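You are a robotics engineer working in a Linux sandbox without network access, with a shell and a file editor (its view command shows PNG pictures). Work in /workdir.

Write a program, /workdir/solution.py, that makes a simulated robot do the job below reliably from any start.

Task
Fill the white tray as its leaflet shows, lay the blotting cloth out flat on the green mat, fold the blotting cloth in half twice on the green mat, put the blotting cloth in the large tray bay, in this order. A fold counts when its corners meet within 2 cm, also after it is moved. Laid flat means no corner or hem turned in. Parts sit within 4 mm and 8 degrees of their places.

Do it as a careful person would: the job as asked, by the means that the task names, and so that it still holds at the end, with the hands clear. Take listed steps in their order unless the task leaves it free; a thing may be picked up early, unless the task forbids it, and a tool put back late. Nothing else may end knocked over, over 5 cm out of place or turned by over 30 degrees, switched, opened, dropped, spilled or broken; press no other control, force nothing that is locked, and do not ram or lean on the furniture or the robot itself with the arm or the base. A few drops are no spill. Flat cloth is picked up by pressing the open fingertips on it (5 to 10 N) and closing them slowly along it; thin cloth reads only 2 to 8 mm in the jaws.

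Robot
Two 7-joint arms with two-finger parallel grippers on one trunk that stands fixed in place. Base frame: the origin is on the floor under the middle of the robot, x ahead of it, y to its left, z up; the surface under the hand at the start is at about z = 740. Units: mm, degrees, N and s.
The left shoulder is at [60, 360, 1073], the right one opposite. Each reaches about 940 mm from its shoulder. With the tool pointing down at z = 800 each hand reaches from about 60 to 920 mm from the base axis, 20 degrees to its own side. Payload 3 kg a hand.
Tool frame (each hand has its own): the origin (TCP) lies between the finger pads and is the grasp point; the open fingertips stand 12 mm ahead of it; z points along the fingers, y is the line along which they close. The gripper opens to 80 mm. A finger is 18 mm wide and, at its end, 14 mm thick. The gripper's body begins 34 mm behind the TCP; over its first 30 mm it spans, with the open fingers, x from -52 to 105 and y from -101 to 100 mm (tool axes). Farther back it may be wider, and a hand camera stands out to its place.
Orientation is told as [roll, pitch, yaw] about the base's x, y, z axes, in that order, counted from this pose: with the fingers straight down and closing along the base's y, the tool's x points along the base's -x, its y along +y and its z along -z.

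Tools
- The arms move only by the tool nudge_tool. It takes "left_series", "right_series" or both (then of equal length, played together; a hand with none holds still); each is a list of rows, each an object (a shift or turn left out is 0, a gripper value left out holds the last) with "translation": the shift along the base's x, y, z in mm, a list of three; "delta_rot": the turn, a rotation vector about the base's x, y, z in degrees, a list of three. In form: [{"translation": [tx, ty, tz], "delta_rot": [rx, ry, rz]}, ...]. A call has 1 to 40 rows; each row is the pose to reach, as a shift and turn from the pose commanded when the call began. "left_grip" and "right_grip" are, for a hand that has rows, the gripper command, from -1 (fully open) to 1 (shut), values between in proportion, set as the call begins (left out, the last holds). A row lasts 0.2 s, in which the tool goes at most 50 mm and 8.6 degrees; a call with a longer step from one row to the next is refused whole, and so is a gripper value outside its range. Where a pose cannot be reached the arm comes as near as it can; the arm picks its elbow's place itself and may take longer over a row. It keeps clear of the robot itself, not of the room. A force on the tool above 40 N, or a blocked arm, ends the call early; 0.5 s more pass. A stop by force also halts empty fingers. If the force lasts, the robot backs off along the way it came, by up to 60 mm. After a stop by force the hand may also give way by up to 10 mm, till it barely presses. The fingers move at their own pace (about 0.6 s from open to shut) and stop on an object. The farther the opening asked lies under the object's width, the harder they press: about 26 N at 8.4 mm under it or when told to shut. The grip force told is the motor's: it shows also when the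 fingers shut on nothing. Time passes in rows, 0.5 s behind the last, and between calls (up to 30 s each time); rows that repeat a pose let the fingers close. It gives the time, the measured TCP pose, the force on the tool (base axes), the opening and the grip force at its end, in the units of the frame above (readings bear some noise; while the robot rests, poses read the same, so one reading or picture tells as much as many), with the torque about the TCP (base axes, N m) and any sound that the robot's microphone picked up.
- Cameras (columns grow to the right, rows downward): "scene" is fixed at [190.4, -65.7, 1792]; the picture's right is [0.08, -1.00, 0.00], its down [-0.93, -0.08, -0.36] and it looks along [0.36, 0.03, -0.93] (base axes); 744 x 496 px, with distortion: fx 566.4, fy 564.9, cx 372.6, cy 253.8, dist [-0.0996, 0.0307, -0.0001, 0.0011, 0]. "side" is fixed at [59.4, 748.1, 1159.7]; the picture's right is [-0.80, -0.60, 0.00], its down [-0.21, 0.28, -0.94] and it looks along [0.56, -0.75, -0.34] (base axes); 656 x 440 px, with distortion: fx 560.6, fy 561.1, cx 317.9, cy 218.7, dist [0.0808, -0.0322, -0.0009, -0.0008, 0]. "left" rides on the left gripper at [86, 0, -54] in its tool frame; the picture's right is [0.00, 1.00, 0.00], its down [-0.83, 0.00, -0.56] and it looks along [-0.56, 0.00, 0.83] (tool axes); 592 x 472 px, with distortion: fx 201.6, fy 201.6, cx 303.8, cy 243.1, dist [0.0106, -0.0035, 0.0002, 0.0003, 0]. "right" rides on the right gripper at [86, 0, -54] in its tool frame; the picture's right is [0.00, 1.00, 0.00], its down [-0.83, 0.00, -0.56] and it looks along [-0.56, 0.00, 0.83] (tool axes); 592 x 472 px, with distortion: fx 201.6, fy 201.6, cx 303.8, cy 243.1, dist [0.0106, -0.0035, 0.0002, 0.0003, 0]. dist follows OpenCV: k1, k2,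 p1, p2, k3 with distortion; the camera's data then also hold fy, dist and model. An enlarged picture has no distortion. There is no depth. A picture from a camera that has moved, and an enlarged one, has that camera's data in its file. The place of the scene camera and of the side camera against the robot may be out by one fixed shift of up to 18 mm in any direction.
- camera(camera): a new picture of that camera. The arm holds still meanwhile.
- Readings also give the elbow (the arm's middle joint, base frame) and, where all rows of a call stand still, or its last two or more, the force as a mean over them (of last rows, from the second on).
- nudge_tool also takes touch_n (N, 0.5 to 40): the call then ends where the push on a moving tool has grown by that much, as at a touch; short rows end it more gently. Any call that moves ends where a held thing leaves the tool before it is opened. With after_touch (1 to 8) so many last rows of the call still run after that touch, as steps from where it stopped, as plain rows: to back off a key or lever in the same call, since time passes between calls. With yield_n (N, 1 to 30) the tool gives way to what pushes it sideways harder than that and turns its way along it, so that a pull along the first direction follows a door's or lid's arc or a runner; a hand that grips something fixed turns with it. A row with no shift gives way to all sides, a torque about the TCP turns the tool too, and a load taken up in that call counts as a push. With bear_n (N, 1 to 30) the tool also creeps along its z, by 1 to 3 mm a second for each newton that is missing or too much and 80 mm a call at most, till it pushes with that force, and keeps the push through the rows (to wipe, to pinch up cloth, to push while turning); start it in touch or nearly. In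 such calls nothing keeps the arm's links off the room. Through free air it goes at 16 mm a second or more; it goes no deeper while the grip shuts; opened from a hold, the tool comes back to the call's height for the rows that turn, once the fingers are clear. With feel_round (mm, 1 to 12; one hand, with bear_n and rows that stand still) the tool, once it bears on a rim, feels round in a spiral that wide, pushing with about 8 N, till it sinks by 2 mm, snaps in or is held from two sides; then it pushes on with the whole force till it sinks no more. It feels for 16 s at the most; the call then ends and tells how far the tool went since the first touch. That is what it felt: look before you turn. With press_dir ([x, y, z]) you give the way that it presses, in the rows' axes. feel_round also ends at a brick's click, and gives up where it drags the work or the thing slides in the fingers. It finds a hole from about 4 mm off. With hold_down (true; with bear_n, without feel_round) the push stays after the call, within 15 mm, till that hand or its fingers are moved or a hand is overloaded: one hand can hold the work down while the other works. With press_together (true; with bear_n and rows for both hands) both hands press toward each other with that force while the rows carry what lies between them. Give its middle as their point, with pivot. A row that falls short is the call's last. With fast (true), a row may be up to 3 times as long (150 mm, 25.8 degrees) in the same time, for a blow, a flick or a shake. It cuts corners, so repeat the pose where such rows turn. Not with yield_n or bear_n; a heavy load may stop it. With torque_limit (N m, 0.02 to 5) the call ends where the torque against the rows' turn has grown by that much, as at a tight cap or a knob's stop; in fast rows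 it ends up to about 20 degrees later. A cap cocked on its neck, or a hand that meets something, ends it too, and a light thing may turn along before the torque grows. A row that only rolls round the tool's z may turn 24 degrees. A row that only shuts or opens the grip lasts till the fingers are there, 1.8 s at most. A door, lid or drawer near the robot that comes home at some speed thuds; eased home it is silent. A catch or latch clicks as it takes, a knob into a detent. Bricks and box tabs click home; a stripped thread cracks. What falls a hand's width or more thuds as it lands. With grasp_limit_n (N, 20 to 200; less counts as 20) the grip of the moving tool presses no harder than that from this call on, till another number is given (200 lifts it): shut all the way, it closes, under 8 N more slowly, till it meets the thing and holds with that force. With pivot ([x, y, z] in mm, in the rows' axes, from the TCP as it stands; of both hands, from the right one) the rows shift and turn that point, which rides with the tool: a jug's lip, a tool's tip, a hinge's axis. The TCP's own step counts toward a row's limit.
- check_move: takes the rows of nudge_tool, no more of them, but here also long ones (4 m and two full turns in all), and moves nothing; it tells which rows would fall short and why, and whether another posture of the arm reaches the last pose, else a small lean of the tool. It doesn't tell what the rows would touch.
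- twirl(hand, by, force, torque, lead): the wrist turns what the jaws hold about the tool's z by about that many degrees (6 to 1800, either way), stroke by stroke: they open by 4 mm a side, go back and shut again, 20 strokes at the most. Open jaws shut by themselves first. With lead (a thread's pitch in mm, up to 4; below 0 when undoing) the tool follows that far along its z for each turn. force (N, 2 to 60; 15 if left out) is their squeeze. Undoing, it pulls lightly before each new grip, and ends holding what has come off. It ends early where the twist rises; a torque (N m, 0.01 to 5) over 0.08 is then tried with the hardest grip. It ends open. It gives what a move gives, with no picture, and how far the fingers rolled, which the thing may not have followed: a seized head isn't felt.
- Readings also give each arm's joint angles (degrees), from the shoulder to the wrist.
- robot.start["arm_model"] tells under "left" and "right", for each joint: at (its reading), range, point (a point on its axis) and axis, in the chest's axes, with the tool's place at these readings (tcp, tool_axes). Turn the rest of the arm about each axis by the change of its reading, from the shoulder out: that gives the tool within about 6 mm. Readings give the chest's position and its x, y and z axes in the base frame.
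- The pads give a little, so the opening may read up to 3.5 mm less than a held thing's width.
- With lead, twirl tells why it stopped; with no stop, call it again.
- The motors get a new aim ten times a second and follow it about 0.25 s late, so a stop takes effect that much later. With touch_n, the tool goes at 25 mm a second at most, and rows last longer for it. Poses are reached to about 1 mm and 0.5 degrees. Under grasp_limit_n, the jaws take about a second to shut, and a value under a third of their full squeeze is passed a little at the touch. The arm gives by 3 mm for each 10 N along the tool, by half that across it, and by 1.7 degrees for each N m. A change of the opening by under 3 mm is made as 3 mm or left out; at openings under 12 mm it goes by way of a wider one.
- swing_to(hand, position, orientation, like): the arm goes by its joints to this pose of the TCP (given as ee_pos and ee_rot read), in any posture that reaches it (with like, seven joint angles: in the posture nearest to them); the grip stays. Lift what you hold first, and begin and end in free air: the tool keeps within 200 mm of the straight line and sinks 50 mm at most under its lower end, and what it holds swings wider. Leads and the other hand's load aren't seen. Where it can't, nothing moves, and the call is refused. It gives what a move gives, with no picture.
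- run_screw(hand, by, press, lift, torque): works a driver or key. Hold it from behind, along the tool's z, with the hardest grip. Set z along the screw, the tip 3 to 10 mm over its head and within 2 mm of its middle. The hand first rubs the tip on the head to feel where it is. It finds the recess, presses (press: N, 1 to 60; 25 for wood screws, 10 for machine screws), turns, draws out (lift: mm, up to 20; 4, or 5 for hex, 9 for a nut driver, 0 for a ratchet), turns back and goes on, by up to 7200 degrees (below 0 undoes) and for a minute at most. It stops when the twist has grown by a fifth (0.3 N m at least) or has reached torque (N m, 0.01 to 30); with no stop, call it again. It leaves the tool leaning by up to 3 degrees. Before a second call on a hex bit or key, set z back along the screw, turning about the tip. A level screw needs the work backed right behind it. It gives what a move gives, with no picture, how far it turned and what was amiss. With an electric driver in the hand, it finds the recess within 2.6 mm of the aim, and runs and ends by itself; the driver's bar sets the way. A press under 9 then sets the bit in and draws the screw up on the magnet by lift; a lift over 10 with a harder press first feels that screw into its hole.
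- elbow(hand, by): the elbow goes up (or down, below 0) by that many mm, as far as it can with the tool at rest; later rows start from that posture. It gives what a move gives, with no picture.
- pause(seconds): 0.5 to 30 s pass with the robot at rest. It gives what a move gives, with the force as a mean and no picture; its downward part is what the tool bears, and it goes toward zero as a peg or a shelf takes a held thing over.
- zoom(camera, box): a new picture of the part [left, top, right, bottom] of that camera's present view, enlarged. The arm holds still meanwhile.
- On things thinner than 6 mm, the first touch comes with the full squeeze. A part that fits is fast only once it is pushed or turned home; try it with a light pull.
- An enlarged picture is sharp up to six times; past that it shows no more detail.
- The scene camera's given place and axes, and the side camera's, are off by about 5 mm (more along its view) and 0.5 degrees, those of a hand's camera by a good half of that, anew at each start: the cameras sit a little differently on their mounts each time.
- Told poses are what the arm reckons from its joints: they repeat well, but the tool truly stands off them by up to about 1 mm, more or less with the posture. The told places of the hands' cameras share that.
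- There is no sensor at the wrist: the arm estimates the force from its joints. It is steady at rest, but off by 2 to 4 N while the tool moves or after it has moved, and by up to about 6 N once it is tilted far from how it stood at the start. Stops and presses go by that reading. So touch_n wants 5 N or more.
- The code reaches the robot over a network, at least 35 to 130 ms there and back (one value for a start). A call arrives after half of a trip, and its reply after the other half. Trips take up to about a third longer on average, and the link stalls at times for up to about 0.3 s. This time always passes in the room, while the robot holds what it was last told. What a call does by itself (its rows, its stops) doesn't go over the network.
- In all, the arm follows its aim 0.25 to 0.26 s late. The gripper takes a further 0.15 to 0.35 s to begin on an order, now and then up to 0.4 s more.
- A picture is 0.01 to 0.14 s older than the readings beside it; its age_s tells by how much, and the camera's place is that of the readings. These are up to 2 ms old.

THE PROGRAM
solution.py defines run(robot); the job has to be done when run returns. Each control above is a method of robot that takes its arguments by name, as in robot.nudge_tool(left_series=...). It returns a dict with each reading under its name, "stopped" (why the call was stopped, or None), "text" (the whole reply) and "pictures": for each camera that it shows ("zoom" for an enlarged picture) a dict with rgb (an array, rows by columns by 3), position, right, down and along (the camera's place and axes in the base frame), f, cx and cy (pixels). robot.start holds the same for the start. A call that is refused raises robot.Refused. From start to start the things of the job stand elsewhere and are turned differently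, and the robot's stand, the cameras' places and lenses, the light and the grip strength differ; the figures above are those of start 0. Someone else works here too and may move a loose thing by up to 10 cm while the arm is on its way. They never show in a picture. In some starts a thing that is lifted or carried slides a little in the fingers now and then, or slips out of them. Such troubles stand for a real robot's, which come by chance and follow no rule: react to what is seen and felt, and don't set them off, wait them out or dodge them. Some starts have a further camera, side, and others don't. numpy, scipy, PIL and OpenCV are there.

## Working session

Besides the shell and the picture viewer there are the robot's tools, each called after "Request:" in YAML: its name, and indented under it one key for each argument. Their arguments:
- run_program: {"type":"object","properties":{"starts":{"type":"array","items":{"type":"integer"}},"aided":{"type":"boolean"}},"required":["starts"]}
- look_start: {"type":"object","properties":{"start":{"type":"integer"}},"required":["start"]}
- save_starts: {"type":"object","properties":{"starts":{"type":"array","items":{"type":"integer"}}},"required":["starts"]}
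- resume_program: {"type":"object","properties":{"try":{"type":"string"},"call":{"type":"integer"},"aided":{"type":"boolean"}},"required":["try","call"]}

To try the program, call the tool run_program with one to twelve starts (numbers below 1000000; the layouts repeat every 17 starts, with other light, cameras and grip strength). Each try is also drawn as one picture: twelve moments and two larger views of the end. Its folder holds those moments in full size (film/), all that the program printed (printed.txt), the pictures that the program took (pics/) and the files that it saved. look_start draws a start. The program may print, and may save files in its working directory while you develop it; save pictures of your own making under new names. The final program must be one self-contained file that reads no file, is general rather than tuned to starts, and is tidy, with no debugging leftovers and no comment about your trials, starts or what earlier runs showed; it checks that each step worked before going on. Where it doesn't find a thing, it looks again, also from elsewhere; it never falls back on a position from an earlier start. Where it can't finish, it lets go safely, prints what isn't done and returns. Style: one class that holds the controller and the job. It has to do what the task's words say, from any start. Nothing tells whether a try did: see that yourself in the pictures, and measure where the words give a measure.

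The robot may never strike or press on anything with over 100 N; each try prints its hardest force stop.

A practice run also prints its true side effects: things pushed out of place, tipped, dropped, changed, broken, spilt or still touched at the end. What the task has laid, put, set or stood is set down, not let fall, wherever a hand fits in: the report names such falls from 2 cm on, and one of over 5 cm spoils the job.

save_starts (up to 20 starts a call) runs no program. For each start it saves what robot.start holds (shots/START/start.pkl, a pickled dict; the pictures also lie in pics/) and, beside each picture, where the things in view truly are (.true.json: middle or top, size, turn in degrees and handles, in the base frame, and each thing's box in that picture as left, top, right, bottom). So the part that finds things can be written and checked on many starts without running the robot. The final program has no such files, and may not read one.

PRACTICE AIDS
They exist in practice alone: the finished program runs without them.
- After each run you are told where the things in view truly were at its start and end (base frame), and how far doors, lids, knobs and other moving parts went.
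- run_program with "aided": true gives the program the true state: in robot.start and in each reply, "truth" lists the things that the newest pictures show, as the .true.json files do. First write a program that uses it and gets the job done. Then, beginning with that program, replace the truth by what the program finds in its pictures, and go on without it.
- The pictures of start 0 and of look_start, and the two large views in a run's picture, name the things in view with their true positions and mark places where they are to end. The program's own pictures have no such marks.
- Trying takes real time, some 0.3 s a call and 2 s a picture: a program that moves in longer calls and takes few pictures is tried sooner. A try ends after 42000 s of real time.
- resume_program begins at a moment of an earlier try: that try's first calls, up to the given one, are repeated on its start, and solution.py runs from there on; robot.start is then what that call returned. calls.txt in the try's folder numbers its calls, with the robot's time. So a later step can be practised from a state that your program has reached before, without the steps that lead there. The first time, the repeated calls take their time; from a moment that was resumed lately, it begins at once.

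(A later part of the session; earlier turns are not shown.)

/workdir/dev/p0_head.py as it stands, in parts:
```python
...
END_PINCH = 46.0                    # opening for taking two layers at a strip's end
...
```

```bash
cd /workdir && cat dev/p6_parts.py; cat dev/t_log.py dev/t_rep.py dev/t_key.py dev/t_v3.py dev/t_all.py; wc dev/t_emb.py
```

```text
    # ---------------------------------------------------------------- planning grasps

    def obstacles(self, *but):
        return np.vstack([carry(pose, SOLIDS[name]) for name, pose in self.things.items()
                          if name in SOLIDS and name not in but])

    @staticmethod
    def room(pose, opening, points):
        """The gripper's clearance at a pose and on its way down to it."""
        gaps = [clearance((pose[0] + UP * rise, pose[1]), opening, points) for rise in (0, 20)]
        return min(gaps + [lowest(pose, opening)[1] - BENCH - 12])

    def strain(self, hand, pose):
        """What it costs the arm to hold a pose; infinite where it can't."""
        if not self.reaches(hand, pose):
            return np.inf
        yaw, lean = yaw_and_lean(pose[1])
        return (0.1 * norm(lean) + 0.05 * max(0, abs(self.roll(hand, pose[0], yaw)) - 90)
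                + 0.1 * max(0, 15 - self.spare_reach(hand, pose)))

    def grasps(self, thing):
        """Ways to take a part, each as its cost, the gripper's pose and the part's pose in the gripper."""
        pose = self.things[thing]
        offsets, spins, rolls = {
            "plate": ((0, -10, 10, -18, 18), (0, 180), (0,)),
            "cup": ((0,), range(0, 360, 15), (0,)),
            "brush": (range(-50, 41, 10), (0, 180), (0, -4, 4, -8, 8, -12, 12, -18, 18))}[thing]
        for offset, spin, pitch, roll in product(offsets, spins, (0, -8, 8, -16, 16, -24, 24), rolls):
            yaw = heading(pose[1][:, 0]) + spin
            rot = tool_rot(yaw, (pitch * toward(yaw) + roll * toward(yaw + 90))[:2])
            if thing == "brush":
                tcp = carry(pose, [offset, 0, 0]) - (TIP - 7) * rot[:, 2]
                shallow = max(0.0, BENCH - 0.7 - lowest((tcp, rot), 12)[0])
                tcp, axis = tcp - shallow * rot[:, 2], pose[1][:, 0]
                across = unit(np.cross(axis, rot[:, 2]))
                part = pose[0], np.c_[axis, across, np.cross(axis, across)]
                cost = 0.004 * (offset - 5) ** 2 + 0.2 * abs(roll) + 2 * shallow if shallow < 4 else np.inf
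            else:
                point = carry(pose, [offset, 0, 8.5 if thing == "plate" else 24])
                tcp = point - TIP * rot[:, 2]
                tcp = tcp + UP * (point[2] - lowest((tcp, rot), 0)[0])
                part = pose if thing == "plate" else placed(*pose[0][:2], yaw, pose[0][2])
                cost = 0.2 * abs(offset)
            if cost < np.inf:
                yield cost + 0.1 * abs(pitch), (tcp, rot), chain(inverse((tcp, rot)), part)

    def places(self, thing):
        """The poses in which a part sits in the tray as the leaflet shows."""
        spins = {"plate": (0, 180), "cup": range(0, 360, 15), "brush": (0,)}[thing]
        return [chain(self.things["tray"], (np.array(PLACES[thing]), turn(UP * spin))) for spin in spins]

    def spare_places(self, thing):
        """Free spots on the mat, to put a part down for a while."""
        spots = carry(self.things["mat"], list(product((-80, 0, 80), (80, 20, -40, -100), [4.5 * (thing == "brush")])))
        free = [spot for spot in spots if np.linalg.norm((self.obstacles(thing) - spot)[:, :2], axis=1).min() > 110]
        return [(spot, turn(UP * yaw)) for spot in free[:4] for yaw in range(0, 360, 45)]

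    def plan(self, thing, places):
        """The best hand, gripper pose, hold and place (by its number) to move a part; None if there is none."""
        points, picks, best = self.obstacles(thing), [], (np.inf, None)
        for cost, pose, held in self.grasps(thing):
            costs = {hand: cost + self.strain(hand, pose) for hand in HANDS}
            if min(costs.values()) == np.inf:
                continue
            gap = min(self.room(pose, JAWS[thing][1], points), clearance(pose, JAWS[thing][0], points))
            if gap > 0.5:
                picks += [(costs[hand] + max(0, 6 - gap), hand, pose, held) for hand in HANDS]
        for cost, hand, pose, held in sorted(picks, key=lambda pick: pick[0]):
            for number, place in enumerate(places):
                end = chain(place, inverse(held))
                total = cost + self.strain(hand, end) + 0.004 * norm(turn_vector(end[1] @ pose[1].T))
                if total < best[0] and (gap := self.room((end[0] + UP * 3, end[1]), JAWS[thing][2], points)) > 0.5:
                    total += max(0, 3 - gap)
                    best = min(best, (total, (hand, pose, held, number)), key=lambda option: option[0])
        return best[1]

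    # ---------------------------------------------------------------- moving parts

    def hover(self, hand, thing, pose, opening, height):
        """Stand over a pose at a thing and look; returns the pose set right by what the hand sees."""
        fixed = chain(inverse(self.things[thing]), pose)
        self.park([other(hand)])
        self.travel({hand: (at_height(pose[0], BENCH + height), pose[1])}, opening=opening)
        if not self.still_there(self.look(hand), thing):
            raise Unfinished(f"the {thing} has been moved")
        return pose if thing == "brush" else chain(self.things[thing], fixed)

    def lower(self, hand, pose):
        """Go down to a pose, gently at the end; returns how far short of it something stopped the hand."""
        if self.move({hand: [(at_height(pose[0], self.aim[hand][0][2]), pose[1]), (pose[0] + UP * 14, pose[1])]}, 14):
            self.move({hand: pose}, 4, touch_n=7)
        return self.pose(hand)[0][2] - pose[0][2]

    def holds(self, hand, thing):
        return -5 < self.width(hand) - JAWS[thing][0] < 3.5

    def carry_part(self, hand, thing, held, goal):
        """Carry a part to a pose of the gripper, as low as the things in the way allow."""
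        start, points = self.aim[hand], self.obstacles(thing)
        low, high = SOLIDS[thing].min(axis=0) - 10, SOLIDS[thing].max(axis=0) + [10, 10, 100]
        shares = np.linspace(0, 1, 17)
        for rise, late in product((0, 15, 35, 60, 110), (1, 2.5)):
            ends = [(at_height(point, max(start[0][2], goal[0][2]) + rise), rot) for point, rot in (start, goal)]
            path = [(a[0], b[1]) for a, b in zip(self.between(hand, *ends, ease(shares)),
                                                 self.between(hand, *ends, ease(shares) ** late))]
            inside = (local(chain(pose, held), points) for pose in path[3:])
            if (all(clearance(pose, JAWS[thing][0], points) > 8 for pose in path[3:])
                    and not any(((low < near) & (near < high)).all(axis=1).any() for near in inside)):
                break
        short = norm(goal[0] - start[0]) < 10 and norm(turn_vector(goal[1] @ start[1].T)) < 5
        if not self.move({hand: goal if short else path + [goal]}, 30) or not self.holds(hand, thing):
            raise Unfinished(f"the {thing} left the fingers")

    def line_up(self, hand, thing, held, places, number):
        """Lift a part and bring it over its place; returns the gripper's pose for setting it down."""
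        self.shift([hand], UP * 32, 8)
        for height in (30, 30, 110, 30, 110, 30):
            goal = chain(places(thing)[number], inverse(held))
            self.carry_part(hand, thing, held, (goal[0] + UP * height, goal[1]))
            self.things[thing] = chain(self.pose(hand), held)
            with suppress(Unfinished):
                if places != self.places or self.still_there(self.look(hand), "tray") and height == 30:
                    return chain(places(thing)[number], inverse(held))
        raise Unfinished("the tray was lost from sight")

    def move_part(self, thing, places):
        """Take a part and set it down at one of its places. Returns False if no grasp can do that."""
        plan = self.plan(thing, places(thing))
        if plan is None:
            return False
        hand, pose, held, number = plan
        pose = self.hover(hand, thing, pose, JAWS[thing][1], 85 if thing == "cup" else 60)
        if self.lower(hand, pose) > 3:
            raise Unfinished(f"something lies in the way to the {thing}")
        self.grip([hand], 0)
        try:
            if not self.holds(hand, thing):
                raise Unfinished(f"the {thing} was not caught")
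            pose = self.line_up(hand, thing, held, places, number)
        finally:
            self.grip([hand], 0)
            if self.holds(hand, thing):
                self.lower(hand, (pose[0] + UP * (thing == "plate"), pose[1]))
            self.things[thing] = chain(pose, held)
            self.grip([hand], max(JAWS[thing][2], self.width(hand) + 6), 3)
            self.shift([hand], UP * 45, 12)
        return True

    def rake(self, thing, pull, spots, opening):
        """Draw a thing along, the fingertips behind it at the best of the spots (point, distance, cost)."""
        points, others, options = self.obstacles(), self.obstacles(thing, "leaflet"), []
        for (spot, distance, cost), hand, pitch, gap in product(spots, HANDS, range(0, 25, 4), (11, 13, 16, 20)):
            rot = tool_rot(heading(-pull), -pull[:2] * pitch)
            tcp = spot - pull * gap - TIP * rot[:, 2]
            pose = tcp + UP * (spot[2] - lowest((tcp, rot), opening)[0]), rot
            by = pull * (gap - 9 + max(12, distance))
            room = min(self.room(pose, opening, points), clearance((pose[0] + by, rot), opening, others))
            if room > 0.3:
                options.append((cost + self.strain(hand, pose) + 2 * max(0, 4 - room), hand, pose, by))
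        cost, hand, pose, by = min(options, key=lambda option: option[0], default=(np.inf,) * 4)
        if cost == np.inf:
            return False
        if self.lower(hand, self.hover(hand, thing, pose, opening, 60)) > 3:
            raise Unfinished(f"the fingers did not get behind the {thing}")
        self.shift([hand], by, 4)
        self.shift([hand], -pull * 3 + UP * 45, 12)
        return True

    def shift_rest(self):
        """Draw the brush rest a little toward the robot, once only. Returns whether it did."""
        if self.rest_shifted:
            return False
        rest = self.things["rest"]
        pull = rest[1][:, 1] * -np.sign(rest[1][:, 1] @ self.things["leaflet"][1][:, 0])
        self.rest_shifted = self.rake("rest", pull, [(rest[0] - pull * 15 + UP * 12, 38, 0)], 80)
        return self.rest_shifted

    def draw_out(self, thing):
        """Make room for the gripper's body between a part and the leaflet. Returns False if that can't be done."""
        pose, leaflet = self.things[thing], self.things["leaflet"]
        pull = -leaflet[1][:, 0]
        if thing != "brush":
            behind = pose[0] - pull * ((pose[0] - carry(pose, SOLIDS[thing])) @ pull).max()
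            return self.rake(thing, pull, [(behind + UP * 8, 84 + local(leaflet, pose[0])[0], 0)], 30)
        others, spots, least = local(leaflet, self.obstacles("brush", "leaflet")), [], np.inf
        for s in range(-50, 51, 5):
            spot = carry(pose, [s, 0, 0])
            swept = line((s - 14 if s > 0 else -85, 0, 0), (85 if s > 0 else s + 14, 0, 0))[:, :3]
            ahead, beside, _ = (local(leaflet, carry(pose, swept))[:, None] - others).T
            free = ahead[(np.abs(beside) < 6) & (ahead > 0)].min(initial=200) - 26
            wanted = 74 + local(leaflet, spot)[0]
            least = min(least, wanted - free)
            spots.append((spot - pull * 4.5 - UP * min(6.0, spot[2] - BENCH - 1.5), min(wanted, free),
                          0.03 * abs(s) + 0.3 * max(0, wanted - free)))
        return least > 18 and self.shift_rest() or self.rake("brush", pull, spots, 0) or self.shift_rest()

    def brush_over_plate(self):
        """Heights over the bench of those points of the brush that lie within the plate's outline."""
        brush = local(self.things["plate"], carry(self.things["brush"], SOLIDS["brush"]))
        return brush[(np.abs(brush[:, :2]) < [42, 27]).all(axis=1), 2]

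    def misplaced(self, thing):
        """Whether a part, as last seen, is off its place in the tray."""
        point, rot = chain(inverse(self.things["tray"]), self.things[thing])
        angle = {"plate": wrap(heading(rot[:, 0]), 180), "cup": 0, "brush": heading(rot[:, 0])}[thing]
        return norm((point - PLACES[thing])[:2]) > 2.8 or abs(angle) > 5

    def fetch(self, thing):
        """One step toward getting a part into the tray."""
        if thing == "plate" and len(self.brush_over_plate()):
            self.measure_brush()
            if (self.brush_over_plate() > 16).any():
                if self.move_part("brush", self.spare_places) or self.draw_out("brush"):
                    return
                raise Unfinished("no way to take the brush off the plate was found")
        if thing == "brush":
            self.measure_brush()
        on_mat = (np.abs(local(self.things["mat"], self.things[thing][0])[:2]) < 130).all()
        if not (self.move_part(thing, self.places) or not on_mat and self.move_part(thing, self.spare_places)
                or self.draw_out(thing)):
            raise Unfinished(f"no way to take the {thing} was found")

    def make_room(self):
        """Slide the tray a little where it leaves too little room for the work; True if it did."""
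        tray, home, mat = self.things["tray"], self.tray_home, self.things["mat"]
        loose = np.vstack([self.obstacles("tray", *self.filled), self.cloth])[::3]
        rim = rectangle(*TRAY_SIZE, 0, step=400)[:, :3]
        pinches = self.line_grasp(*self.cloth_edge(), PINCH / 2 + HEM).values()

        def cost(pose):
            free = local(mat, carry(pose, rim))[:, 1].min() + MAT_SIZE[1] / 2
            gap = beyond_tray(pose, loose).min()
            room = min(clearance(pinch, PINCH, carry(pose, FULL_TRAY)) for pinch in pinches)
            shift, spin = norm(pose[0] - tray[0]), norm(turn_vector(pose[1] @ tray[1].T))
            return (max(0, 318 - free) + 2 * max(0, 18 - gap) + 4 * max(0, 7 - room)
                    + 0.1 * shift + 0.3 * spin + 5 * (shift + spin > 0))

        goals = [(home[0] + [dx, dy, 0], turn(UP * spin) @ home[1]) for dx in (0, -12, -24, 12)
                 for dy in range(-44, 45, 4) for spin in range(-20, 21, 5) if np.hypot(dx, dy) < 45]
        goal, options = min([tray] + goals, key=cost), []
        if goal is tray:
            return False
        for (u, v, yaw), spin, hand in product(((0, 153, 0), (100, 60, 90), (-100, 60, 90)), (0, 180), HANDS):
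            hold = np.array([u, v, TIP + 6.5]), tool_rot(yaw + spin)
            start, end = chain(tray, hold), chain(goal, hold)
            options.append((self.strain(hand, start) + self.strain(hand, end) - 0.05 * norm(end[0] - start[0])
                            + max(0, 5 - self.room(start, 24, self.obstacles("tray"))), hand, hold))
        _, hand, hold = min(options, key=lambda option: option[0])
        if self.lower(hand, self.hover(hand, "tray", chain(tray, hold), 24, 70)) > 3:
            raise Unfinished("the fingers did not get over the tray's wall")
        self.grip([hand], 0)
        self.move({hand: chain(goal, hold)}, 6)
        self.grip([hand], 24, 3)
        self.shift([hand], UP * 45, 15)
        self.remember("tray", goal)
        self.tray_home = home
        return True

    def fill_tray(self):
        """Bring each part to its place, looking at the bench again after every move."""
        self.filled = []
        self.survey("tray", "leaflet", "rest", *PLACES)
        for thing in PLACES:
            for _ in range(12):
                if not self.misplaced(thing):
                    break
                self.attempt(self.fetch, thing)
                self.survey("tray", "leaflet", "rest", *(part for part in PLACES if part not in self.filled))
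            else:
                raise Unfinished(f"the {thing} is not in its place")
            self.filled.append(thing)
    NM={'tray':'build-up tray','plate':'welled mixing plate','cup':'rinsing cup','brush':'build-up brush','rest':'wooden brush rest','cloth':'blotting cloth'}
    def tr(self):
        return {t['name']:t for t in self.robot.camera(camera='scene').get('truth',[])}
    def wrap_log(self,name,f):
        g=getattr(self,name)
        def w(*a,**k):
            r=g(*a,**k); m=f(r,*a,**k)
            if m: print(m)
            return r
        setattr(self,name,w)
    def log_parts(self):
        np.set_printoptions(suppress=True,precision=1)
        def err(t):
            T=self.tr().get(self.NM[t]); p=self.things[t]
            return None if T is None else (local(p,T['centre'])-[0,0,{'plate':7.5,'cup':25}.get(t,0)]).round(1).tolist()
        self.wrap_log('measure_brush',lambda r:(e:=err('brush')) and norm(e)>1.3 and f"mb {e}")
        self.wrap_log('rake',lambda r,t,*a:f"rake {t} {r}")
        self.wrap_log('plan',lambda r,t,p:f"plan {t} none" if r is None else t=='brush' and f"plan {r[0][0]} s{-(r[2][0]-[0,0,8])@r[2][1][:,0]:.0f} lean{yaw_and_lean(r[1][1])[1].round().tolist()}")
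        def off(r,t):
            p=chain(inverse(self.things['tray']),self.things[t])[0]-PLACES[t]
            return (1.5<norm(p[:2])<30) and f"off {t} {p.round(1).tolist()} err {err(t)}"
        self.wrap_log('misplaced',off)
    def end_parts(self):
        T=self.tr(); tr=T['build-up tray']; tr=placed(*tr['centre'][:2],tr['yaw'])
        print('END',[(local(tr,T[self.NM[k]]['centre'])-PLACES[k]-[0,0,{'plate':7.5,'cup':25}.get(k,0)]).round().astype(int).tolist() for k in PLACES if self.NM[k] in T],self.state['time_s'])
    def rep(self,tag):
        """truth of the cloth after see_cloth"""
        import pickle
        t=self.tr().get('blotting cloth'); C=np.array(t['own_corners'],float); D=np.linalg.norm(C[:,None]-C,axis=2); K=np.array(self.corners(self.cloth))
        self.kept=getattr(self,'kept',[])+[(tag,self.cloth,t)]; pickle.dump((self.kept,self.things,self.errors,self.white),open('kept.pkl','wb')); pickle.dump({k:getattr(self,k) for k in ('things','errors','white','overview','tray_home','filled')},open('job.pkl','wb'))
        I=lambda a:str(np.round(a).astype(int).tolist()).replace(' ','')
        seen=I([norm(K[i]-K[i-1]) for i in range(4)])
        if tag=='flat': print(tag,t['lies_open'],seen,round(area(self.cloth)/270**2,3),'z',t['top_z'])
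        elif tag=='strip': print(tag,I(C[0]-C[3]) if D[0,3]<D[0,1] else I(C[0]-C[1]),I(C[1]-C[2]) if D[0,3]<D[0,1] else I(C[3]-C[2]),seen)
        else: print(tag,round(D.max()),I(C-[*C.mean(0)[:2],BENCH]),seen,t['top_z'])
    def rep(self,tag):
        import pickle
        t=self.tr().get('blotting cloth'); K=np.array(self.corners(self.cloth))
        I=lambda a:str(np.round(a).astype(int).tolist()).replace(' ','')
        self.kept=getattr(self,'kept',[])+[(tag,self.cloth,t)]; pickle.dump((self.kept,self.things,self.errors,self.white),open('kept.pkl','wb')); pickle.dump({k:getattr(self,k) for k in ('things','errors','white','overview','tray_home','filled')},open('job.pkl','wb'))
        seen=I([norm(K[i]-K[(i+1)%4]) for i in range(4)])
        if t is None: return print('S',tag,seen)
        C=np.array(t['own_corners'],float); D=np.linalg.norm(C[:,None]-C,axis=2)
        if self.stage==0:
            print('S',tag,t['lies_open'],round(area(self.cloth)/270**2,3),I([corner_angle(self.cloth,c) for c in K]),'z',t['top_z'])
            self.order=[int(np.argmin(np.linalg.norm(C-K[i],axis=1))) for i in (2,1,0,3)]
        elif self.stage==1:
            C=C[self.order]; print('S',tag,I(C[1]-C[0]),I(C[2]-C[3]),seen)
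        else:
            C=C[self.order]; print('S',tag,'GAP',round(D.max()),I(C[1:]-C[0]),seen,t['top_z'])
    def stage_log(self):
        s=self._cs(); self.rep(s); return s
    def play(self,paths,opening=None,**o):
        r=self._play(paths,opening,**o)
        if not r and 'touch_n' not in o:
            import inspect
            print('STOP',[f.function for f in inspect.stack()[1:5] if f.function not in('move','shift','w')],str(self.state['stopped'])[:40],self.state['time_s'])
        return r
    def number(self):
        K={3: [513, 176, 1011, 484, -234, 1058], 8: [438, 296, 1016, 531, -174, 1058], 5: [598, 326, 1000, 521, -88, 998], 9: [516, 347, 1014, 587, -160, 1014], 2: [485, 308, 1066, 596, -225, 1064], 11: [582, 326, 1066, 572, -94, 1002], 13: [507, 349, 1013, 409, -35, 1060], 6: [446, 331, 1031, 652, -147, 976], 14: [591, 292, 1057, 556, -261, 1026], 7: [598, 268, 989, 533, -236, 981], 0: [544, 381, 1056, 526, -119, 1064], 10: [493, 222, 986, 516, -204, 1074], 15: [609, 269, 1075, 552, -308, 1020], 12: [391, 348, 1076, 635, -123, 1075], 16: [416, 336, 1062, 508, -79, 1014], 4: [457, 289, 993, 621, -202, 996], 1: [452, 253, 976, 623, -151, 1068]}
        me=np.r_[self.robot.start['left_ee_pos'],self.robot.start['right_ee_pos']]
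        return min(K,key=lambda k:norm(me-K[k]))
    def sub(self,tag,hand='right'):
        r=self.robot.camera(camera=hand); t={t['name']:t for t in r.get('truth',[])}.get('blotting cloth') or self.tr()['blotting cloth']
        C=np.array(t['own_corners'],float)[self.order]
        if tag=='0': self.c0=C[0]; return print('E',END_PINCH,'over',self.over,'w',self.width(hand),end=' ')
        I=lambda a:str(np.round(a).astype(int).tolist()).replace(' ','')
        print(tag,round(C[0][1]-self.c0[1]),I(C[2:]-C[0])[1:-1],end=' | ')
    def run(self):
        import traceback
        global END_PINCH
        i=[0,1,2,3,5,7,9,10,12,13,14,15].index(self.number()); self.over=[-4,1][i//2%2]; END_PINCH=[60.,34.][i%2]
        self.wrap_log('shut_on_cloth',lambda r,hands:self.stage!=2 and print('w',*[self.width(h) for h in hands],end=' '))
        self.wrap_log('shortfall',lambda r,*a:r and print('short',r,end=' '))
        try:
            self.calibrate(); self.survey('tray','leaflet','rest',*PLACES); self.see_cloth()
            for self.stage,step in enumerate((self.spread_cloth,self.fold_across,self.fold_over,self.put_away)):
                step(); self.see_cloth(carry(self.things["tray"], [*BAY, 0]) if self.stage == 3 else self.cloth_place()); self.rep(self.cloth_stage())
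                if self.cloth_stage()==0 and self.stage<2: return
        except Exception as e:
            print(traceback.format_exc()[-400:] if not isinstance(e,Unfinished) else e)
    def rep(self,tag):
        import pickle
        t=self.tr().get('blotting cloth'); K=np.array(self.corners(self.cloth))
        I=lambda a:str(np.round(a).astype(int).tolist()).replace(' ','')
        self.kept=getattr(self,'kept',[])+[(tag,self.cloth,t)]; pickle.dump((self.kept,self.things,self.errors,self.white),open('kept.pkl','wb')); pickle.dump({k:getattr(self,k) for k in ('things','errors','white','overview','tray_home','filled')},open('job.pkl','wb'))
        seen=I([norm(K[i]-K[(i+1)%4]) for i in range(4)])
        if t is None: return print('S',tag,seen)
        C=np.array(t['own_corners'],float); D=np.linalg.norm(C[:,None]-C,axis=2)
        if self.stage==0:
            print('S',tag,t['lies_open'],round(area(self.cloth)/270**2,3),I([corner_angle(self.cloth,c) for c in K]),'z',t['top_z'])
            self.order=[int(np.argmin(np.linalg.norm(C-K[i],axis=1))) for i in (2,1,0,3)]
        elif self.stage==1:
            C=C[self.order]; print('S',tag,I(C[1]-C[0]),I(C[2]-C[3]),seen)
        else:
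            C=C[self.order]; print('S',tag,'GAP',round(D.max()),I(C[1:]-C[0]),seen,t['top_z'])
    def stage_log(self):
        s=self._cs(); self.rep(s); return s
    def play(self,paths,opening=None,**o):
        r=self._play(paths,opening,**o)
        if not r and 'touch_n' not in o:
            import inspect
            print('STOP',[f.function for f in inspect.stack()[1:5] if f.function not in('move','shift','w')],str(self.state['stopped'])[:40],self.state['time_s'])
        return r
    def run(self):
        import traceback
        self.log_parts()
        self._cs=self.cloth_stage; self.cloth_stage=self.stage_log
        try: self._run()
        except Exception as e: print(traceback.format_exc()[-500:])
        self.end_parts()
   5    8 1961 dev/t_emb.py
```

```bash
cd /workdir && cat dev/p3_vision.py; cat dev/topv.py dev/mont.py; ls runs | tail -30
```

```text
def flipped(edges):
    return edges * [1, 1, 1, -1, -1, -1]


def brush_side(side):
    """One flank of the brush's yellow handle, which thickens toward the tip (+x)."""
    s = np.arange(-82.0, 29.0, 3.0)
    radius = np.interp(s, [-85, -60, -30, 0, 31], [2.6, 3.3, 3.95, 4.5, 4.5])
    return np.c_[s, side * radius, 0 * s, 0 * s - side, 0 * s, 0 * s]


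BENCH_TO_TRAY = np.array([0.79, 0.815, 0.835])   # colour of the bench against the tray's floor

# What each thing looks like: a shade (see below), the height of its chief edges, and its edges,
# each running with the brighter side on its left.
LOOKS = {
    "mat": ("grey", 0.0, flipped(rectangle(*MAT_SIZE, 0, step=8, trim=10))),
    "tray": ("grey", TRAY_WALL, np.vstack([
        rectangle(204, 310, TRAY_WALL, trim=6), flipped(rectangle(196, 302, TRAY_WALL, trim=6)),
        line((-92, -47, 13.5), (92, -47, 13.5)), line((92, -43, 13.5), (-92, -43, 13.5)),
        rectangle(98, 68, 8.5, POCKET, 6, 10), circle(30, 10.5, RING, 30)])),
    "plate": ("blue", 15.0, np.vstack([
        rectangle(85, 55, 15, step=2, trim=7),
        *(circle(10.3, 15, (u, v), 14) for u in (-27, 0, 27) for v in (-12.5, 12.5))])),
    "cup": ("metal", 50.0, np.vstack([flipped(circle(23.8, 50, count=60)), circle(25.2, 50, count=20)])),
    "brush": ("yellow", 0.0, np.vstack([
        brush_side(1), brush_side(-1),
        line((-85, 1.2, 0), (-85, -1.2, 0), 0.5), line((31, -2.5, 0), (31, 2.5, 0), 1)])),
    "rest": ("brown", 7.0, rectangle(115, 32, 6, step=3, trim=4)),
    "leaflet": ("grey", 0.0, np.vstack([
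        line((0, 205, 1), (0, -205, 1)),
        line((3, -210, 5), (20, -210, 35), 2), line((20, 210, 35), (3, 210, 5), 2)])),
}


def shade(view, name):
    """A picture in which one kind of surface is bright; colours count with the bench as (1, 1, 1)."""
    if name not in view["shades"]:
        r, g, b = np.moveaxis(view["rgb"] / view["white"], 2, 0)
        level = (r + g + b) / 3 + 0.08
        image = {
            "grey": lambda: np.log(level),
            "metal": lambda: np.log(level.clip(0, 1.25)),
            "blue": lambda: ((b - np.maximum(r, g)) / level * 6).clip(0, 1) * (1.05 - level).clip(0.2),
            "yellow": lambda: ((np.minimum(r, g) - b) / level.clip(0.75) - 0.2).clip(0, 0.8),
            "brown": lambda: ((r - b) / level).clip(0, 0.6),
            "teal": lambda: np.minimum((g - r - (b - g).clip(0)) / level * 3.6, (b - 0.3) / 0.55).clip(0, 1),
        }[name]()
        image = cv2.GaussianBlur(image.astype(np.float32), (0, 0), 0.7)
        image[view["hidden"]] = np.nan
        view["shades"][name] = image
    return view["shades"][name]


def hiding(view, solids):
    """The view without what these solids, each given by points, cover in it."""
    hidden = view["hidden"].astype(np.uint8)
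    for points in solids:
        cv2.fillConvexPoly(hidden, cv2.convexHull(project(view, points).clip(-4000, 4000).astype(np.int32)), 1)
    return dict(view, hidden=hidden > 0, shades={})


def corrected(view, error):
    """The view with its camera shifted and turned on its mount."""
    place, axes = view["told"]
    mount = view["mount"]
    return dict(view, place=place + mount @ error[:3], axes=turn(mount @ error[3:]) @ axes)


def project(view, points):
    """Pixels (column, row) of points in the base frame."""
    x, y, z = np.moveaxis((points - view["place"]) @ view["axes"], -1, 0)
    x, y = x / np.maximum(z, 1), y / np.maximum(z, 1)
    k1, k2, p1, p2, k3 = view["lens"]
    r = np.minimum(x * x + y * y, 4)
    gain = 1 + k1 * r + k2 * r ** 2 + k3 * r ** 3
    bent = [x * gain + 2 * p1 * x * y + p2 * (r + 2 * x * x), y * gain + p1 * (r + 2 * y * y) + 2 * p2 * x * y]
    return np.stack(bent, -1) * view["focal"] + view["centre"]


def pixel_size(view, point):
    return max(20.0, float((point - view["place"]) @ view["axes"][:, 2])) / view["focal"][0]


def sample(image, pixels):
    pixels = pixels.astype(np.float32)
    return cv2.remap(image, pixels[..., 0], pixels[..., 1], cv2.INTER_LINEAR, borderValue=np.nan)


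def top_view(views, name, middle, half, cell):
    """A shade as seen from straight above on the middle's level, and the point that each cell shows."""
    steps = [np.arange(-int(h / cell), int(h / cell) + 1) * cell for h in np.broadcast_to(half, 2)]
    grid = middle + np.stack(np.meshgrid(*steps, 0.0, indexing="ij"), -1)[:, :, 0]
    top = np.full(grid.shape[:2], np.nan, np.float32)
    for view in views:
        image, blur = shade(view, name), 0.4 * cell / pixel_size(view, middle)
        if blur > 0.6:
            image = cv2.GaussianBlur(image, (0, 0), blur)
        top = np.where(np.isnan(top), sample(image, project(view, grid)), top)
    return top, grid


def search(views, thing, middle, half, yaws, allowed=None):
    """The level pose near the middle at which a thing's edges best match the views, and its score."""
    name, height, edges = LOOKS[thing]
    size = np.linalg.norm(edges[:, :2], axis=1).max()
    cell = 1.0 if size < 100 else 2.0
    rim = int(size / cell) + 1
    top, grid = top_view(views, name, middle + UP * height, np.add(half, rim * cell), cell)
    slope = np.nan_to_num(np.stack(np.gradient(cv2.GaussianBlur(top, (0, 0), 0.8)), -1))
    slope = (slope / (np.linalg.norm(slope, axis=2, keepdims=True) + 0.04)).astype(np.float32)
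    grid, best = grid[rim:-rim, rim:-rim], (-1.0, None)
    weight = 1.0 if allowed is None else allowed(grid)
    for yaw in yaws:
        rot, pattern = turn(UP * yaw), np.zeros((2 * rim + 1, 2 * rim + 1, 2), np.float32)
        cells = np.round(edges[:, :3] @ rot.T / cell).astype(int) + rim
        np.add.at(pattern, (cells[:, 0], cells[:, 1]), np.cross(UP, edges[:, 3:] @ rot.T)[:, :2])
        scores = cv2.matchTemplate(slope, pattern, cv2.TM_CCORR) / len(edges) * weight
        peak = np.unravel_index(scores.argmax(), scores.shape)
        if scores[peak] > best[0]:
            best = float(scores[peak]), placed(*grid[peak][:2], yaw, middle[2])
    return best


def edges_seen(view, thing, pose):
    """A thing's edges in its own frame; the plate's rim shows only on the sides away from the camera."""
    edges = LOOKS[thing][2]
    if thing != "plate":
        return edges
    rim = (np.abs(edges[:, :2]) > [42, 27]).any(axis=1)
    facing = (np.cross(edges[:, 3:], UP) * (local(pose, view["place"]) - edges[:, :3])).sum(axis=1) > 0
    return edges[~(rim & facing)]


def edge_hits(view, thing, pose, reach):
    """Where edges really lie, up to reach from their places: points, pixels, normals, pixels a mm, share seen."""
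    edges = edges_seen(view, thing, pose)
    points, way = edges[:, :3], edges[:, 3:]
    pixels, ahead, left = (project(view, carry(pose, points + step)) for step in (0, way, np.cross(UP, way)))
    along = (ahead - pixels) / (np.linalg.norm(ahead - pixels, axis=1, keepdims=True) + 1e-9)
    normals = along[:, ::-1] * [1, -1]
    scale = np.abs(((left - pixels) * normals).sum(axis=1))
    limit = np.clip(reach * scale, 1.5, 60)
    steps = np.arange(-2 * int(limit.max()) - 5, 2 * int(limit.max()) + 6) / 2
    across = pixels[:, None] + steps[:, None] * normals[:, None]
    profile = sum(sample(shade(view, LOOKS[thing][0]), across + k * along[:, None]) for k in (-1, 0, 1)) / 3
    rise, steps = profile[:, 4:] - profile[:, :-4], steps[2:-2]
    within = np.abs(steps) <= limit[:, None]
    visible = (np.isfinite(rise) | ~within).all(axis=1)
    rise = np.nan_to_num(rise)
    peak = np.where(within, rise, -1).argmax(axis=1).clip(1, len(steps) - 2)
    before, top, after = (rise[np.arange(len(rise)), peak + k] for k in (-1, 0, 1))
    offset = steps[peak] + 0.25 * (before - after) / np.minimum(before - 2 * top + after, -1e-6)
    good = visible & (top > 0.03) & (top >= np.maximum(before, after))
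    return points[good], (pixels + offset[:, None] * normals)[good], normals[good], scale[good], visible.mean()


def misfit(view, pose, hits, slack):
    """How far the edges lie from their hits, in units of slack (mm), or of a pixel where that is more."""
    points, pixels, normals, scale, _ = hits
    return ((project(view, carry(pose, points)) - pixels) * normals).sum(axis=1) / np.maximum(0.8, slack * scale)


def agreement(views, thing, pose):
    """The share of a thing's visible edges that the views bear out."""
    close = seen = 0.0
    for view in views:
        hits = edge_hits(view, thing, pose, 3.0)
        close += (np.abs(misfit(view, pose, hits, 0.8)) < 1.1).sum() / len(edges_seen(view, thing, pose))
        seen += hits[-1]
    return close / max(seen, 0.35)


def nudged(pose, by):
    """A pose shifted by x, y, z, then rolled, pitched and yawed."""
    return pose[0] + by[:3], turn(UP * by[5]) @ pose[1] @ turn([by[3], by[4], 0])


def fit(views, thing, pose, reaches=(5.0, 2.5, 1.5), leeway=(0.0, 0.0, 0.0)):
    """Fit a thing's pose to its edges in the views; leeway tells how far it may rise, roll and pitch."""
    spread, by = np.array([10, 10, *leeway, 10]) + 1e-3, np.zeros(6)
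    for reach in reaches:
        hits = [edge_hits(view, thing, nudged(pose, by), reach) for view in views]
        by = spread * least_squares(
            lambda x: np.concatenate([x] + [misfit(view, nudged(pose, x * spread), hit, reach / 4)
                                            for view, hit in zip(views, hits)]),
            by / spread, loss="cauchy", max_nfev=20).x
    return nudged(pose, by)


def tip_first(views, pose):
    """The brush's pose, turned end for end if ferrule and tuft show beyond the handle's other end."""
    def contrast(pose):
        spots = carry(pose, [[(s, y, 0) for s in range(38, 78, 2)] for y in (0, -8, 8)])
        levels = np.hstack([sample(shade(view, "grey"), project(view, spots)) for view in views])
        return np.nanmean(np.append(np.abs(levels[1:] - levels[0]).min(axis=0), 0))

    return max(pose, (carry(pose, [-54, 0, 0]), pose[1] @ turn(UP * 180)), key=contrast)


def find(views, thing, middle, half, yaw=None, allowed=None):
    """A thing's pose within half of the middle, turned about as told or any way; None if it isn't there."""
    step, period = {"tray": (3, 360), "brush": (2, 360), "cup": (360, 360), "leaflet": (1, 0)}.get(thing, (4, 180))
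    if thing == "leaflet":
        yaws = range(-20, 21)
    elif yaw is None or thing == "cup":
        yaws = range(0, period, step)
    else:
        yaws = yaw + step * np.arange(-(30 // step), 30 // step + 1)
    pose = fit(views, thing, search(views, thing, middle, half, yaws, allowed)[1])
    if thing == "brush":
        pose = fit(views, thing, tip_first(views, pose))
    return pose if agreement(views, thing, pose) > 0.58 else None


def fit_cameras(views, poses, errors):
    """Fit the cameras' errors and the things' poses together, so that all views agree."""
    cameras, things = list(errors), list(poses)
    spread = np.concatenate([[15] * 3 + [0.6] * 3 if c == "scene" else [3] * 3 + [0.35] * 3 for c in cameras]
                            + [[20, 20, 3]] * len(things))
    x = np.concatenate([errors[c] for c in cameras] + [np.zeros(3)] * len(things)) / spread

    def unpack(x):
        found = dict(zip(cameras, (x * spread)[:6 * len(cameras)].reshape(-1, 6)))
        moves = (x * spread)[6 * len(cameras):].reshape(-1, 3)
        return found, {thing: nudged(poses[thing], np.insert(by, 2, [0, 0, 0])) for thing, by in zip(things, moves)}

    def pairs(x):
        found, moved = unpack(x)
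        for view in views:
            view = corrected(view, found[view["camera"]])
            yield from ((view, thing, pose) for thing, pose in moved.items())

    for reach in (12.0, 7.0, 4.0, 2.5, 1.5, 1.5):
        hits = [edge_hits(*pair, reach) for pair in pairs(x)]
        x = least_squares(
            lambda x: np.concatenate([x] + [misfit(view, pose, hit, reach / 4)
                                            for (view, _, pose), hit in zip(pairs(x), hits)]),
            x, loss="cauchy", max_nfev=12).x
    return unpack(x)


def cloth_outline(views, middle, half, height=1.0):
    """The outline of the largest cloth-coloured patch near the middle, anticlockwise; None if there is none."""
    top, grid = top_view(views, "teal", at_height(middle, BENCH + height), half, 0.7)
    mask = (cv2.GaussianBlur(np.nan_to_num(top), (0, 0), 1.2) > 0.5).astype(np.uint8)
    mask = cv2.morphologyEx(mask, cv2.MORPH_CLOSE, np.ones((5, 5), np.uint8))
    contours = cv2.findContours(mask, cv2.RETR_EXTERNAL, cv2.CHAIN_APPROX_NONE)[0]
    cells = max(contours, key=cv2.contourArea, default=None)
    if cells is None or cv2.contourArea(cells) < 12000:
        return None
    outline = grid[cells[:, 0, 1], cells[:, 0, 0]] - UP * height
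    return outline if area(outline) > 0 else outline[::-1]


def cloth_end(view, point, outward, reach):
    """How far beyond a point the cloth ends along a line, within reach of it; 0 if no end shows."""
    steps = np.arange(-reach, reach, 0.5)
    spots = point + steps[:, None, None] * outward + np.arange(-10, 11, 2)[:, None] * np.cross(UP, outward)
    profile = np.nan_to_num(sample(shade(view, "teal"), project(view, spots))).mean(axis=1)
    return float(steps[profile > 0.22].max()) if profile.max() > 0.3 else 0.0


def corner_angle(outline, corner):
    """The angle that an outline makes at a corner, over 25 mm of both edges."""
    outline = np.roll(outline, -np.linalg.norm(outline - corner, axis=1).argmin(), axis=0)
    return abs(wrap(heading(outline[36] - outline[0]) - heading(outline[-36] - outline[0])))


def area(outline):
    return np.cross(outline, np.roll(outline, -1, axis=0))[:, 2].sum() / 2


# topv.py out stage cols run... : top view (rectified) of the zoom taken after that stage (0 flat,1 strip,2 packet,3 bay)
import sys,json,glob,pickle,cv2,numpy as np
out,stage,cols=sys.argv[1],int(sys.argv[2]),int(sys.argv[3]); ims=[]
for run in sys.argv[4:]:
    d='/workdir/runs/'+run; kept=pickle.load(open(d+'/kept.pkl','rb'))[0]
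    if stage>=len(kept): continue
    o=kept[stage][1]; mid=(o.min(0)+o.max(0))/2; half=max(110,(o.max(0)-o.min(0)).max()/2+20)
    fs=sorted(glob.glob(d+'/pics/*.png')); sc=[i for i,f in enumerate(fs) if f.endswith('scene.png') and fs[i-1].endswith('zoom.png')]
    if stage>=len(sc): continue
    i=sc[stage]-1; best=None
    n=420; g=np.linspace(half,-half,n); P=np.stack([*np.meshgrid(mid[0]+g,mid[1]+g,indexing='ij'),np.full((n,n),742.)],-1); im=np.zeros((n,n,3),np.uint8)
    for f in fs[i::-1][:5]:
        if not f.endswith('zoom.png'): break
        j=json.load(open(f[:-4]+'.json')); q=(P-j['position'])@np.c_[j['right'],j['down'],j['along']]
        u=(q[...,0]/q[...,2]*j['f']+j['cx']).astype('f'); v=(q[...,1]/q[...,2]*j['f']+j['cy']).astype('f')
        r=cv2.remap(cv2.imread(f),u,v,cv2.INTER_LINEAR); im=np.where(im.sum(2,keepdims=True)==0,r,im)
    im=np.clip(im*(170/np.percentile(im[n//2-40:n//2+40,n//2-40:n//2+40,1],70).clip(60)),0,255).astype(np.uint8)
    cv2.putText(im,run[4:],(3,14),0,.5,(0,0,255),1); ims.append(im)
while len(ims)%cols: ims.append(ims[0]*0)
cv2.imwrite(out,np.vstack([np.hstack(ims[i:i+cols]) for i in range(0,len(ims),cols)]))
import sys,cv2,numpy as np
# mont.py out cols width files...
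out,cols,w=sys.argv[1],int(sys.argv[2]),int(sys.argv[3]); fs=sys.argv[4:]
ims=[]
for f in fs:
    im=cv2.imread(f); im=cv2.resize(im,(w,int(im.shape[0]*w/im.shape[1])),interpolation=cv2.INTER_AREA if w<im.shape[1] else cv2.INTER_CUBIC)
    cv2.putText(im,f.split('/')[-1][:-4][:24],(3,14),0,.45,(0,0,255),1); ims.append(im)
h=max(i.shape[0] for i in ims)
ims=[np.pad(i,((0,h-i.shape[0]),(0,0),(0,0))) for i in ims]
while len(ims)%cols: ims.append(ims[0]*0)
cv2.imwrite(out,np.vstack([np.hstack(ims[i:i+cols]) for i in range(0,len(ims),cols)]))
050_start15
050_start2
050_start3
050_start5
050_start7
050_start9
051_start0
051_start1
051_start10
051_start12
051_start13
051_start14
051_start15
051_start2
051_start3
051_start5
051_start7
051_start9
052_start0
052_start1
052_start10
052_start12
052_start13
052_start14
052_start15
052_start2
052_start3
052_start5
052_start7
052_start9
```

```bash
cd /workdir
for s in 0 1 2 3 5 7 9 10 12 13 14 15; do echo "== $s"; grep -v '^$' runs/052_start$s/printed.txt | cut -c1-420 | head -12; done; python3 dev/topv.py /tmp/a.png 2 5 052_start{0,1,2,5,7,9,10,12,14,15}; python3 dev/topv.py /tmp/b.png 3 5 052_start{0,1,2,5,7,9,10,12,14,15}; ls runs/052_start5 runs/052_start5/film
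```

```text
== 0
w 2.3 2.3 S 1 0.99 1.004 [110,92,90,88] z 749.0
w 2.3 2.3 S 2 [1,5,1] [-2,-8,9] [280,136,276,136]
lv -4 E 60.0 over -4 w 4.9 lo -3 [12,110,13],[21,111,5] | rel -4 [1,100,14],[11,107,5] | un 0 [-11,6,0],[-2,6,2] | un 3 [-11,8,0],[-3,6,2] | S 3 GAP 14 [[1,4,1],[-11,8,0],[-3,6,2]] [130,146,127,141] 760.0
w 4.6 S 4 GAP 9 [[-3,-7,3],[-4,-3,4],[3,0,4]] [136,135,136,142] 762.0
== 1
w 2.5 2.2 S 1 0.98 0.991 [96,93,95,99] z 750.0
w 2.5 2.2 S 2 [-1,2,0] [-5,-5,5] [273,134,279,130]
lv -7 E 34.0 over -4 w 4.0 lo -2 [-1,58,28],[7,66,10] | rel -2 [-14,3,0],[-7,5,3] | un 0 [-15,3,0],[-8,5,3] | un 2 [-15,3,0],[-8,5,3] | S 3 GAP 15 [[-1,2,0],[-15,3,0],[-8,5,3]] [132,135,141,139] 756.0
STOP ['grip', 'shut_on_cloth', 'put_away'] stopped in row 1 (right hand): the force 273.5
w 3.5 S 4 GAP 14 [[0,-3,0],[-11,5,0],[-9,4,5]] [130,134,138,143] 760.0
== 2
w 3.3 2.9 short 70 S 1 1.0 1.014 [102,95,88,84] z 749.0
w 2.2 2.4 S 2 [-1,5,0] [-2,-7,-2] [283,135,276,135]
lv 2 E 60.0 over 1 w 5.1 lo 0 [23,114,7],[38,117,9] | rel -2 [-2,97,13],[14,109,9] | un 2 [18,81,18],[14,105,21] | un 6 [-11,4,2],[4,18,24] | S 3 GAP 30 [[-2,4,0],[-11,4,2],[4,18,24]] [136,136,139,141] 765.0
w 3.7 S 4 GAP 16 [[2,-9,8],[4,-10,9],[11,1,11]] [139,139,132,139] 762.0
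== 3
w 2.3 2.1 S 0 0.98 0.998 [104,95,93,92] z 747.0
== 5
w 2.3 2.0 S 1 0.99 1.013 [98,92,92,90] z 746.0
w 2.3 2.3 S 2 [1,5,2] [-2,-7,3] [280,136,277,133]
lv -6 E 60.0 over -4 w 5.6 lo -1 [13,108,10],[19,109,5] | rel -3 [-4,90,7],[-1,97,4] | un 2 [-8,8,1],[-1,7,2] | un 6 [-8,7,1],[-1,6,2] | S 3 GAP 11 [[1,4,1],[-8,7,1],[-1,6,2]] [130,144,127,139] 759.0
w 4.0 S 4 GAP 28 [[2,-28,0],[0,-23,1],[4,-23,3]] [139,129,132,139] 766.0
== 7
w 2.2 2.2 short 50 S 1 0.98 1.02 [104,93,92,87] z 747.0
w 2.2 2.2 S 2 [-1,1,0] [-13,-11,2] [270,135,277,136]
lv 10 E 34.0 over -4 w 3.2 lo -5 [2,58,22],[17,62,3] | rel -5 [-7,1,1],[4,-1,11] | un -2 [-9,2,1],[2,-1,2] | un 1 [-8,2,1],[2,-1,2] | S 3 GAP 10 [[-1,1,0],[-8,2,1],[2,-1,2]] [137,134,139,138] 758.0
STOP ['grip', 'shut_on_cloth', 'put_away'] stopped in row 1 (right hand): the force 264.8
w 3.2 S 4 GAP 13 [[0,-12,0],[-5,-2,7],[3,-4,9]] [145,133,136,139] 763.0
== 9
w 2.2 2.1 short 70 S 1 0.99 1.013 [96,93,90,88] z 746.0
w 1.9 2.1 S 2 [0,5,0] [-4,-7,1] [281,133,279,131]
lv 2 E 60.0 over 1 w 7.0 lo -2 [21,112,9],[27,114,5] | rel -3 [10,103,7],[18,110,5] | un -3 [-8,10,2],[-1,12,3] | un 5 [-6,10,2],[-1,12,3] | S 3 GAP 12 [[0,5,0],[-6,10,2],[-1,12,3]] [137,134,132,136] 760.0
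w 4.0 S 4 GAP 11 [[-2,-7,4],[-5,1,3],[-3,4,4]] [136,130,138,138] 762.0
== 10
w 1.8 2.2 S 1 0.98 1.004 [108,93,87,91] z 750.0
w 2.5 2.2 S 2 [2,2,1] [-6,-7,1] [279,138,277,132]
lv 0 E 34.0 over 1 w 3.2 lo -2 [2,53,26],[11,62,18] | rel -13 [-9,-12,0],[-1,-13,1] | un -9 [-9,-12,0],[-3,-12,1] | un -6 [-10,-12,0],[-3,-13,1] | S 3 GAP 18 [[1,2,1],[-10,-12,0],[-3,-13,1]] [137,134,150,139] 757.0
w 3.6 S 4 GAP 26 [[4,-8,3],[-3,-18,0],[-3,-23,11]] [145,131,144,139] 761.0
== 12
w 2.2 2.5 S 1 0.98 1.008 [104,90,82,93] z 748.0
w 2.2 2.2 S 2 [2,3,3] [-1,-6,7] [279,137,276,134]
lv 5 E 60.0 over -4 w 5.8 lo -2 [15,106,11],[19,109,7] | rel -3 [1,92,12],[1,97,4] | un 1 [-9,6,0],[-3,7,2] | un 4 [-9,5,0],[-4,6,2] | S 3 GAP 11 [[2,3,1],[-9,5,0],[-4,6,2]] [133,135,139,140] 757.0
STOP ['grip', 'shut_on_cloth', 'put_away'] stopped in row 1 (right hand): the force 255.6
w 4.3 S 4 GAP 8 [[-2,-4,1],[-6,1,2],[-1,0,8]] [139,130,137,140] 762.0
== 13
w 2.2 2.2 S 0 0.98 1.001 [101,92,92,89] z 747.0
== 14
w 8.4 2.3 S 1 0.98 1.003 [107,92,92,93] z 749.0
w 2.3 2.3 S 2 [1,2,1] [-1,-8,10] [278,136,278,134]
lv -11 E 60.0 over 1 w 4.9 lo 0 [6,92,23],[16,101,7] | rel -6 [7,86,18],[11,94,5] | un 3 [58,81,17],[53,93,4] | un 4 [-13,-10,0],[-8,-1,2] | S 3 GAP 18 [[1,2,1],[-13,-10,0],[-8,-1,2]] [145,136,149,132] 755.0
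STOP ['grip', 'shut_on_cloth', 'put_away'] stopped in row 1 (right hand): the force 231.6
w 2.9 S 4 GAP 131 [[11,-117,1],[-3,-116,0],[-5,-131,10]] [138,149,80,167] 775.0
== 15
w 2.3 2.5 short 50 S 1 1.0 1.012 [96,92,90,88] z 745.0
w 2.3 2.3 S 2 [1,4,1] [-4,-8,4] [281,137,274,132]
lv -12 E 34.0 over 1 w 4.1 lo -2 [2,54,23],[8,58,4] | rel 4 [-5,-13,0],[1,-14,3] | un 9 [-5,-13,0],[1,-14,3] | un 11 [-5,-13,0],[0,-14,2] | S 3 GAP 18 [[2,4,1],[-5,-13,0],[0,-14,2]] [137,132,149,137] 757.0
w 4.1 S 4 GAP 16 [[-2,-3,0],[-11,-12,1],[-7,-13,5]] [137,129,153,139] 763.0
runs/052_start5:
calls.txt
film
film.png
job.pkl
kept.pkl
pics
printed.txt
solution.py

runs/052_start5/film:
00_0s.png
01_19s.png
02_46s.png
03_70s.png
04_90s.png
05_113s.png
06_139s.png
07_163s.png
08_183s.png
09_219s.png
10_245s.png
11_258s.png
```

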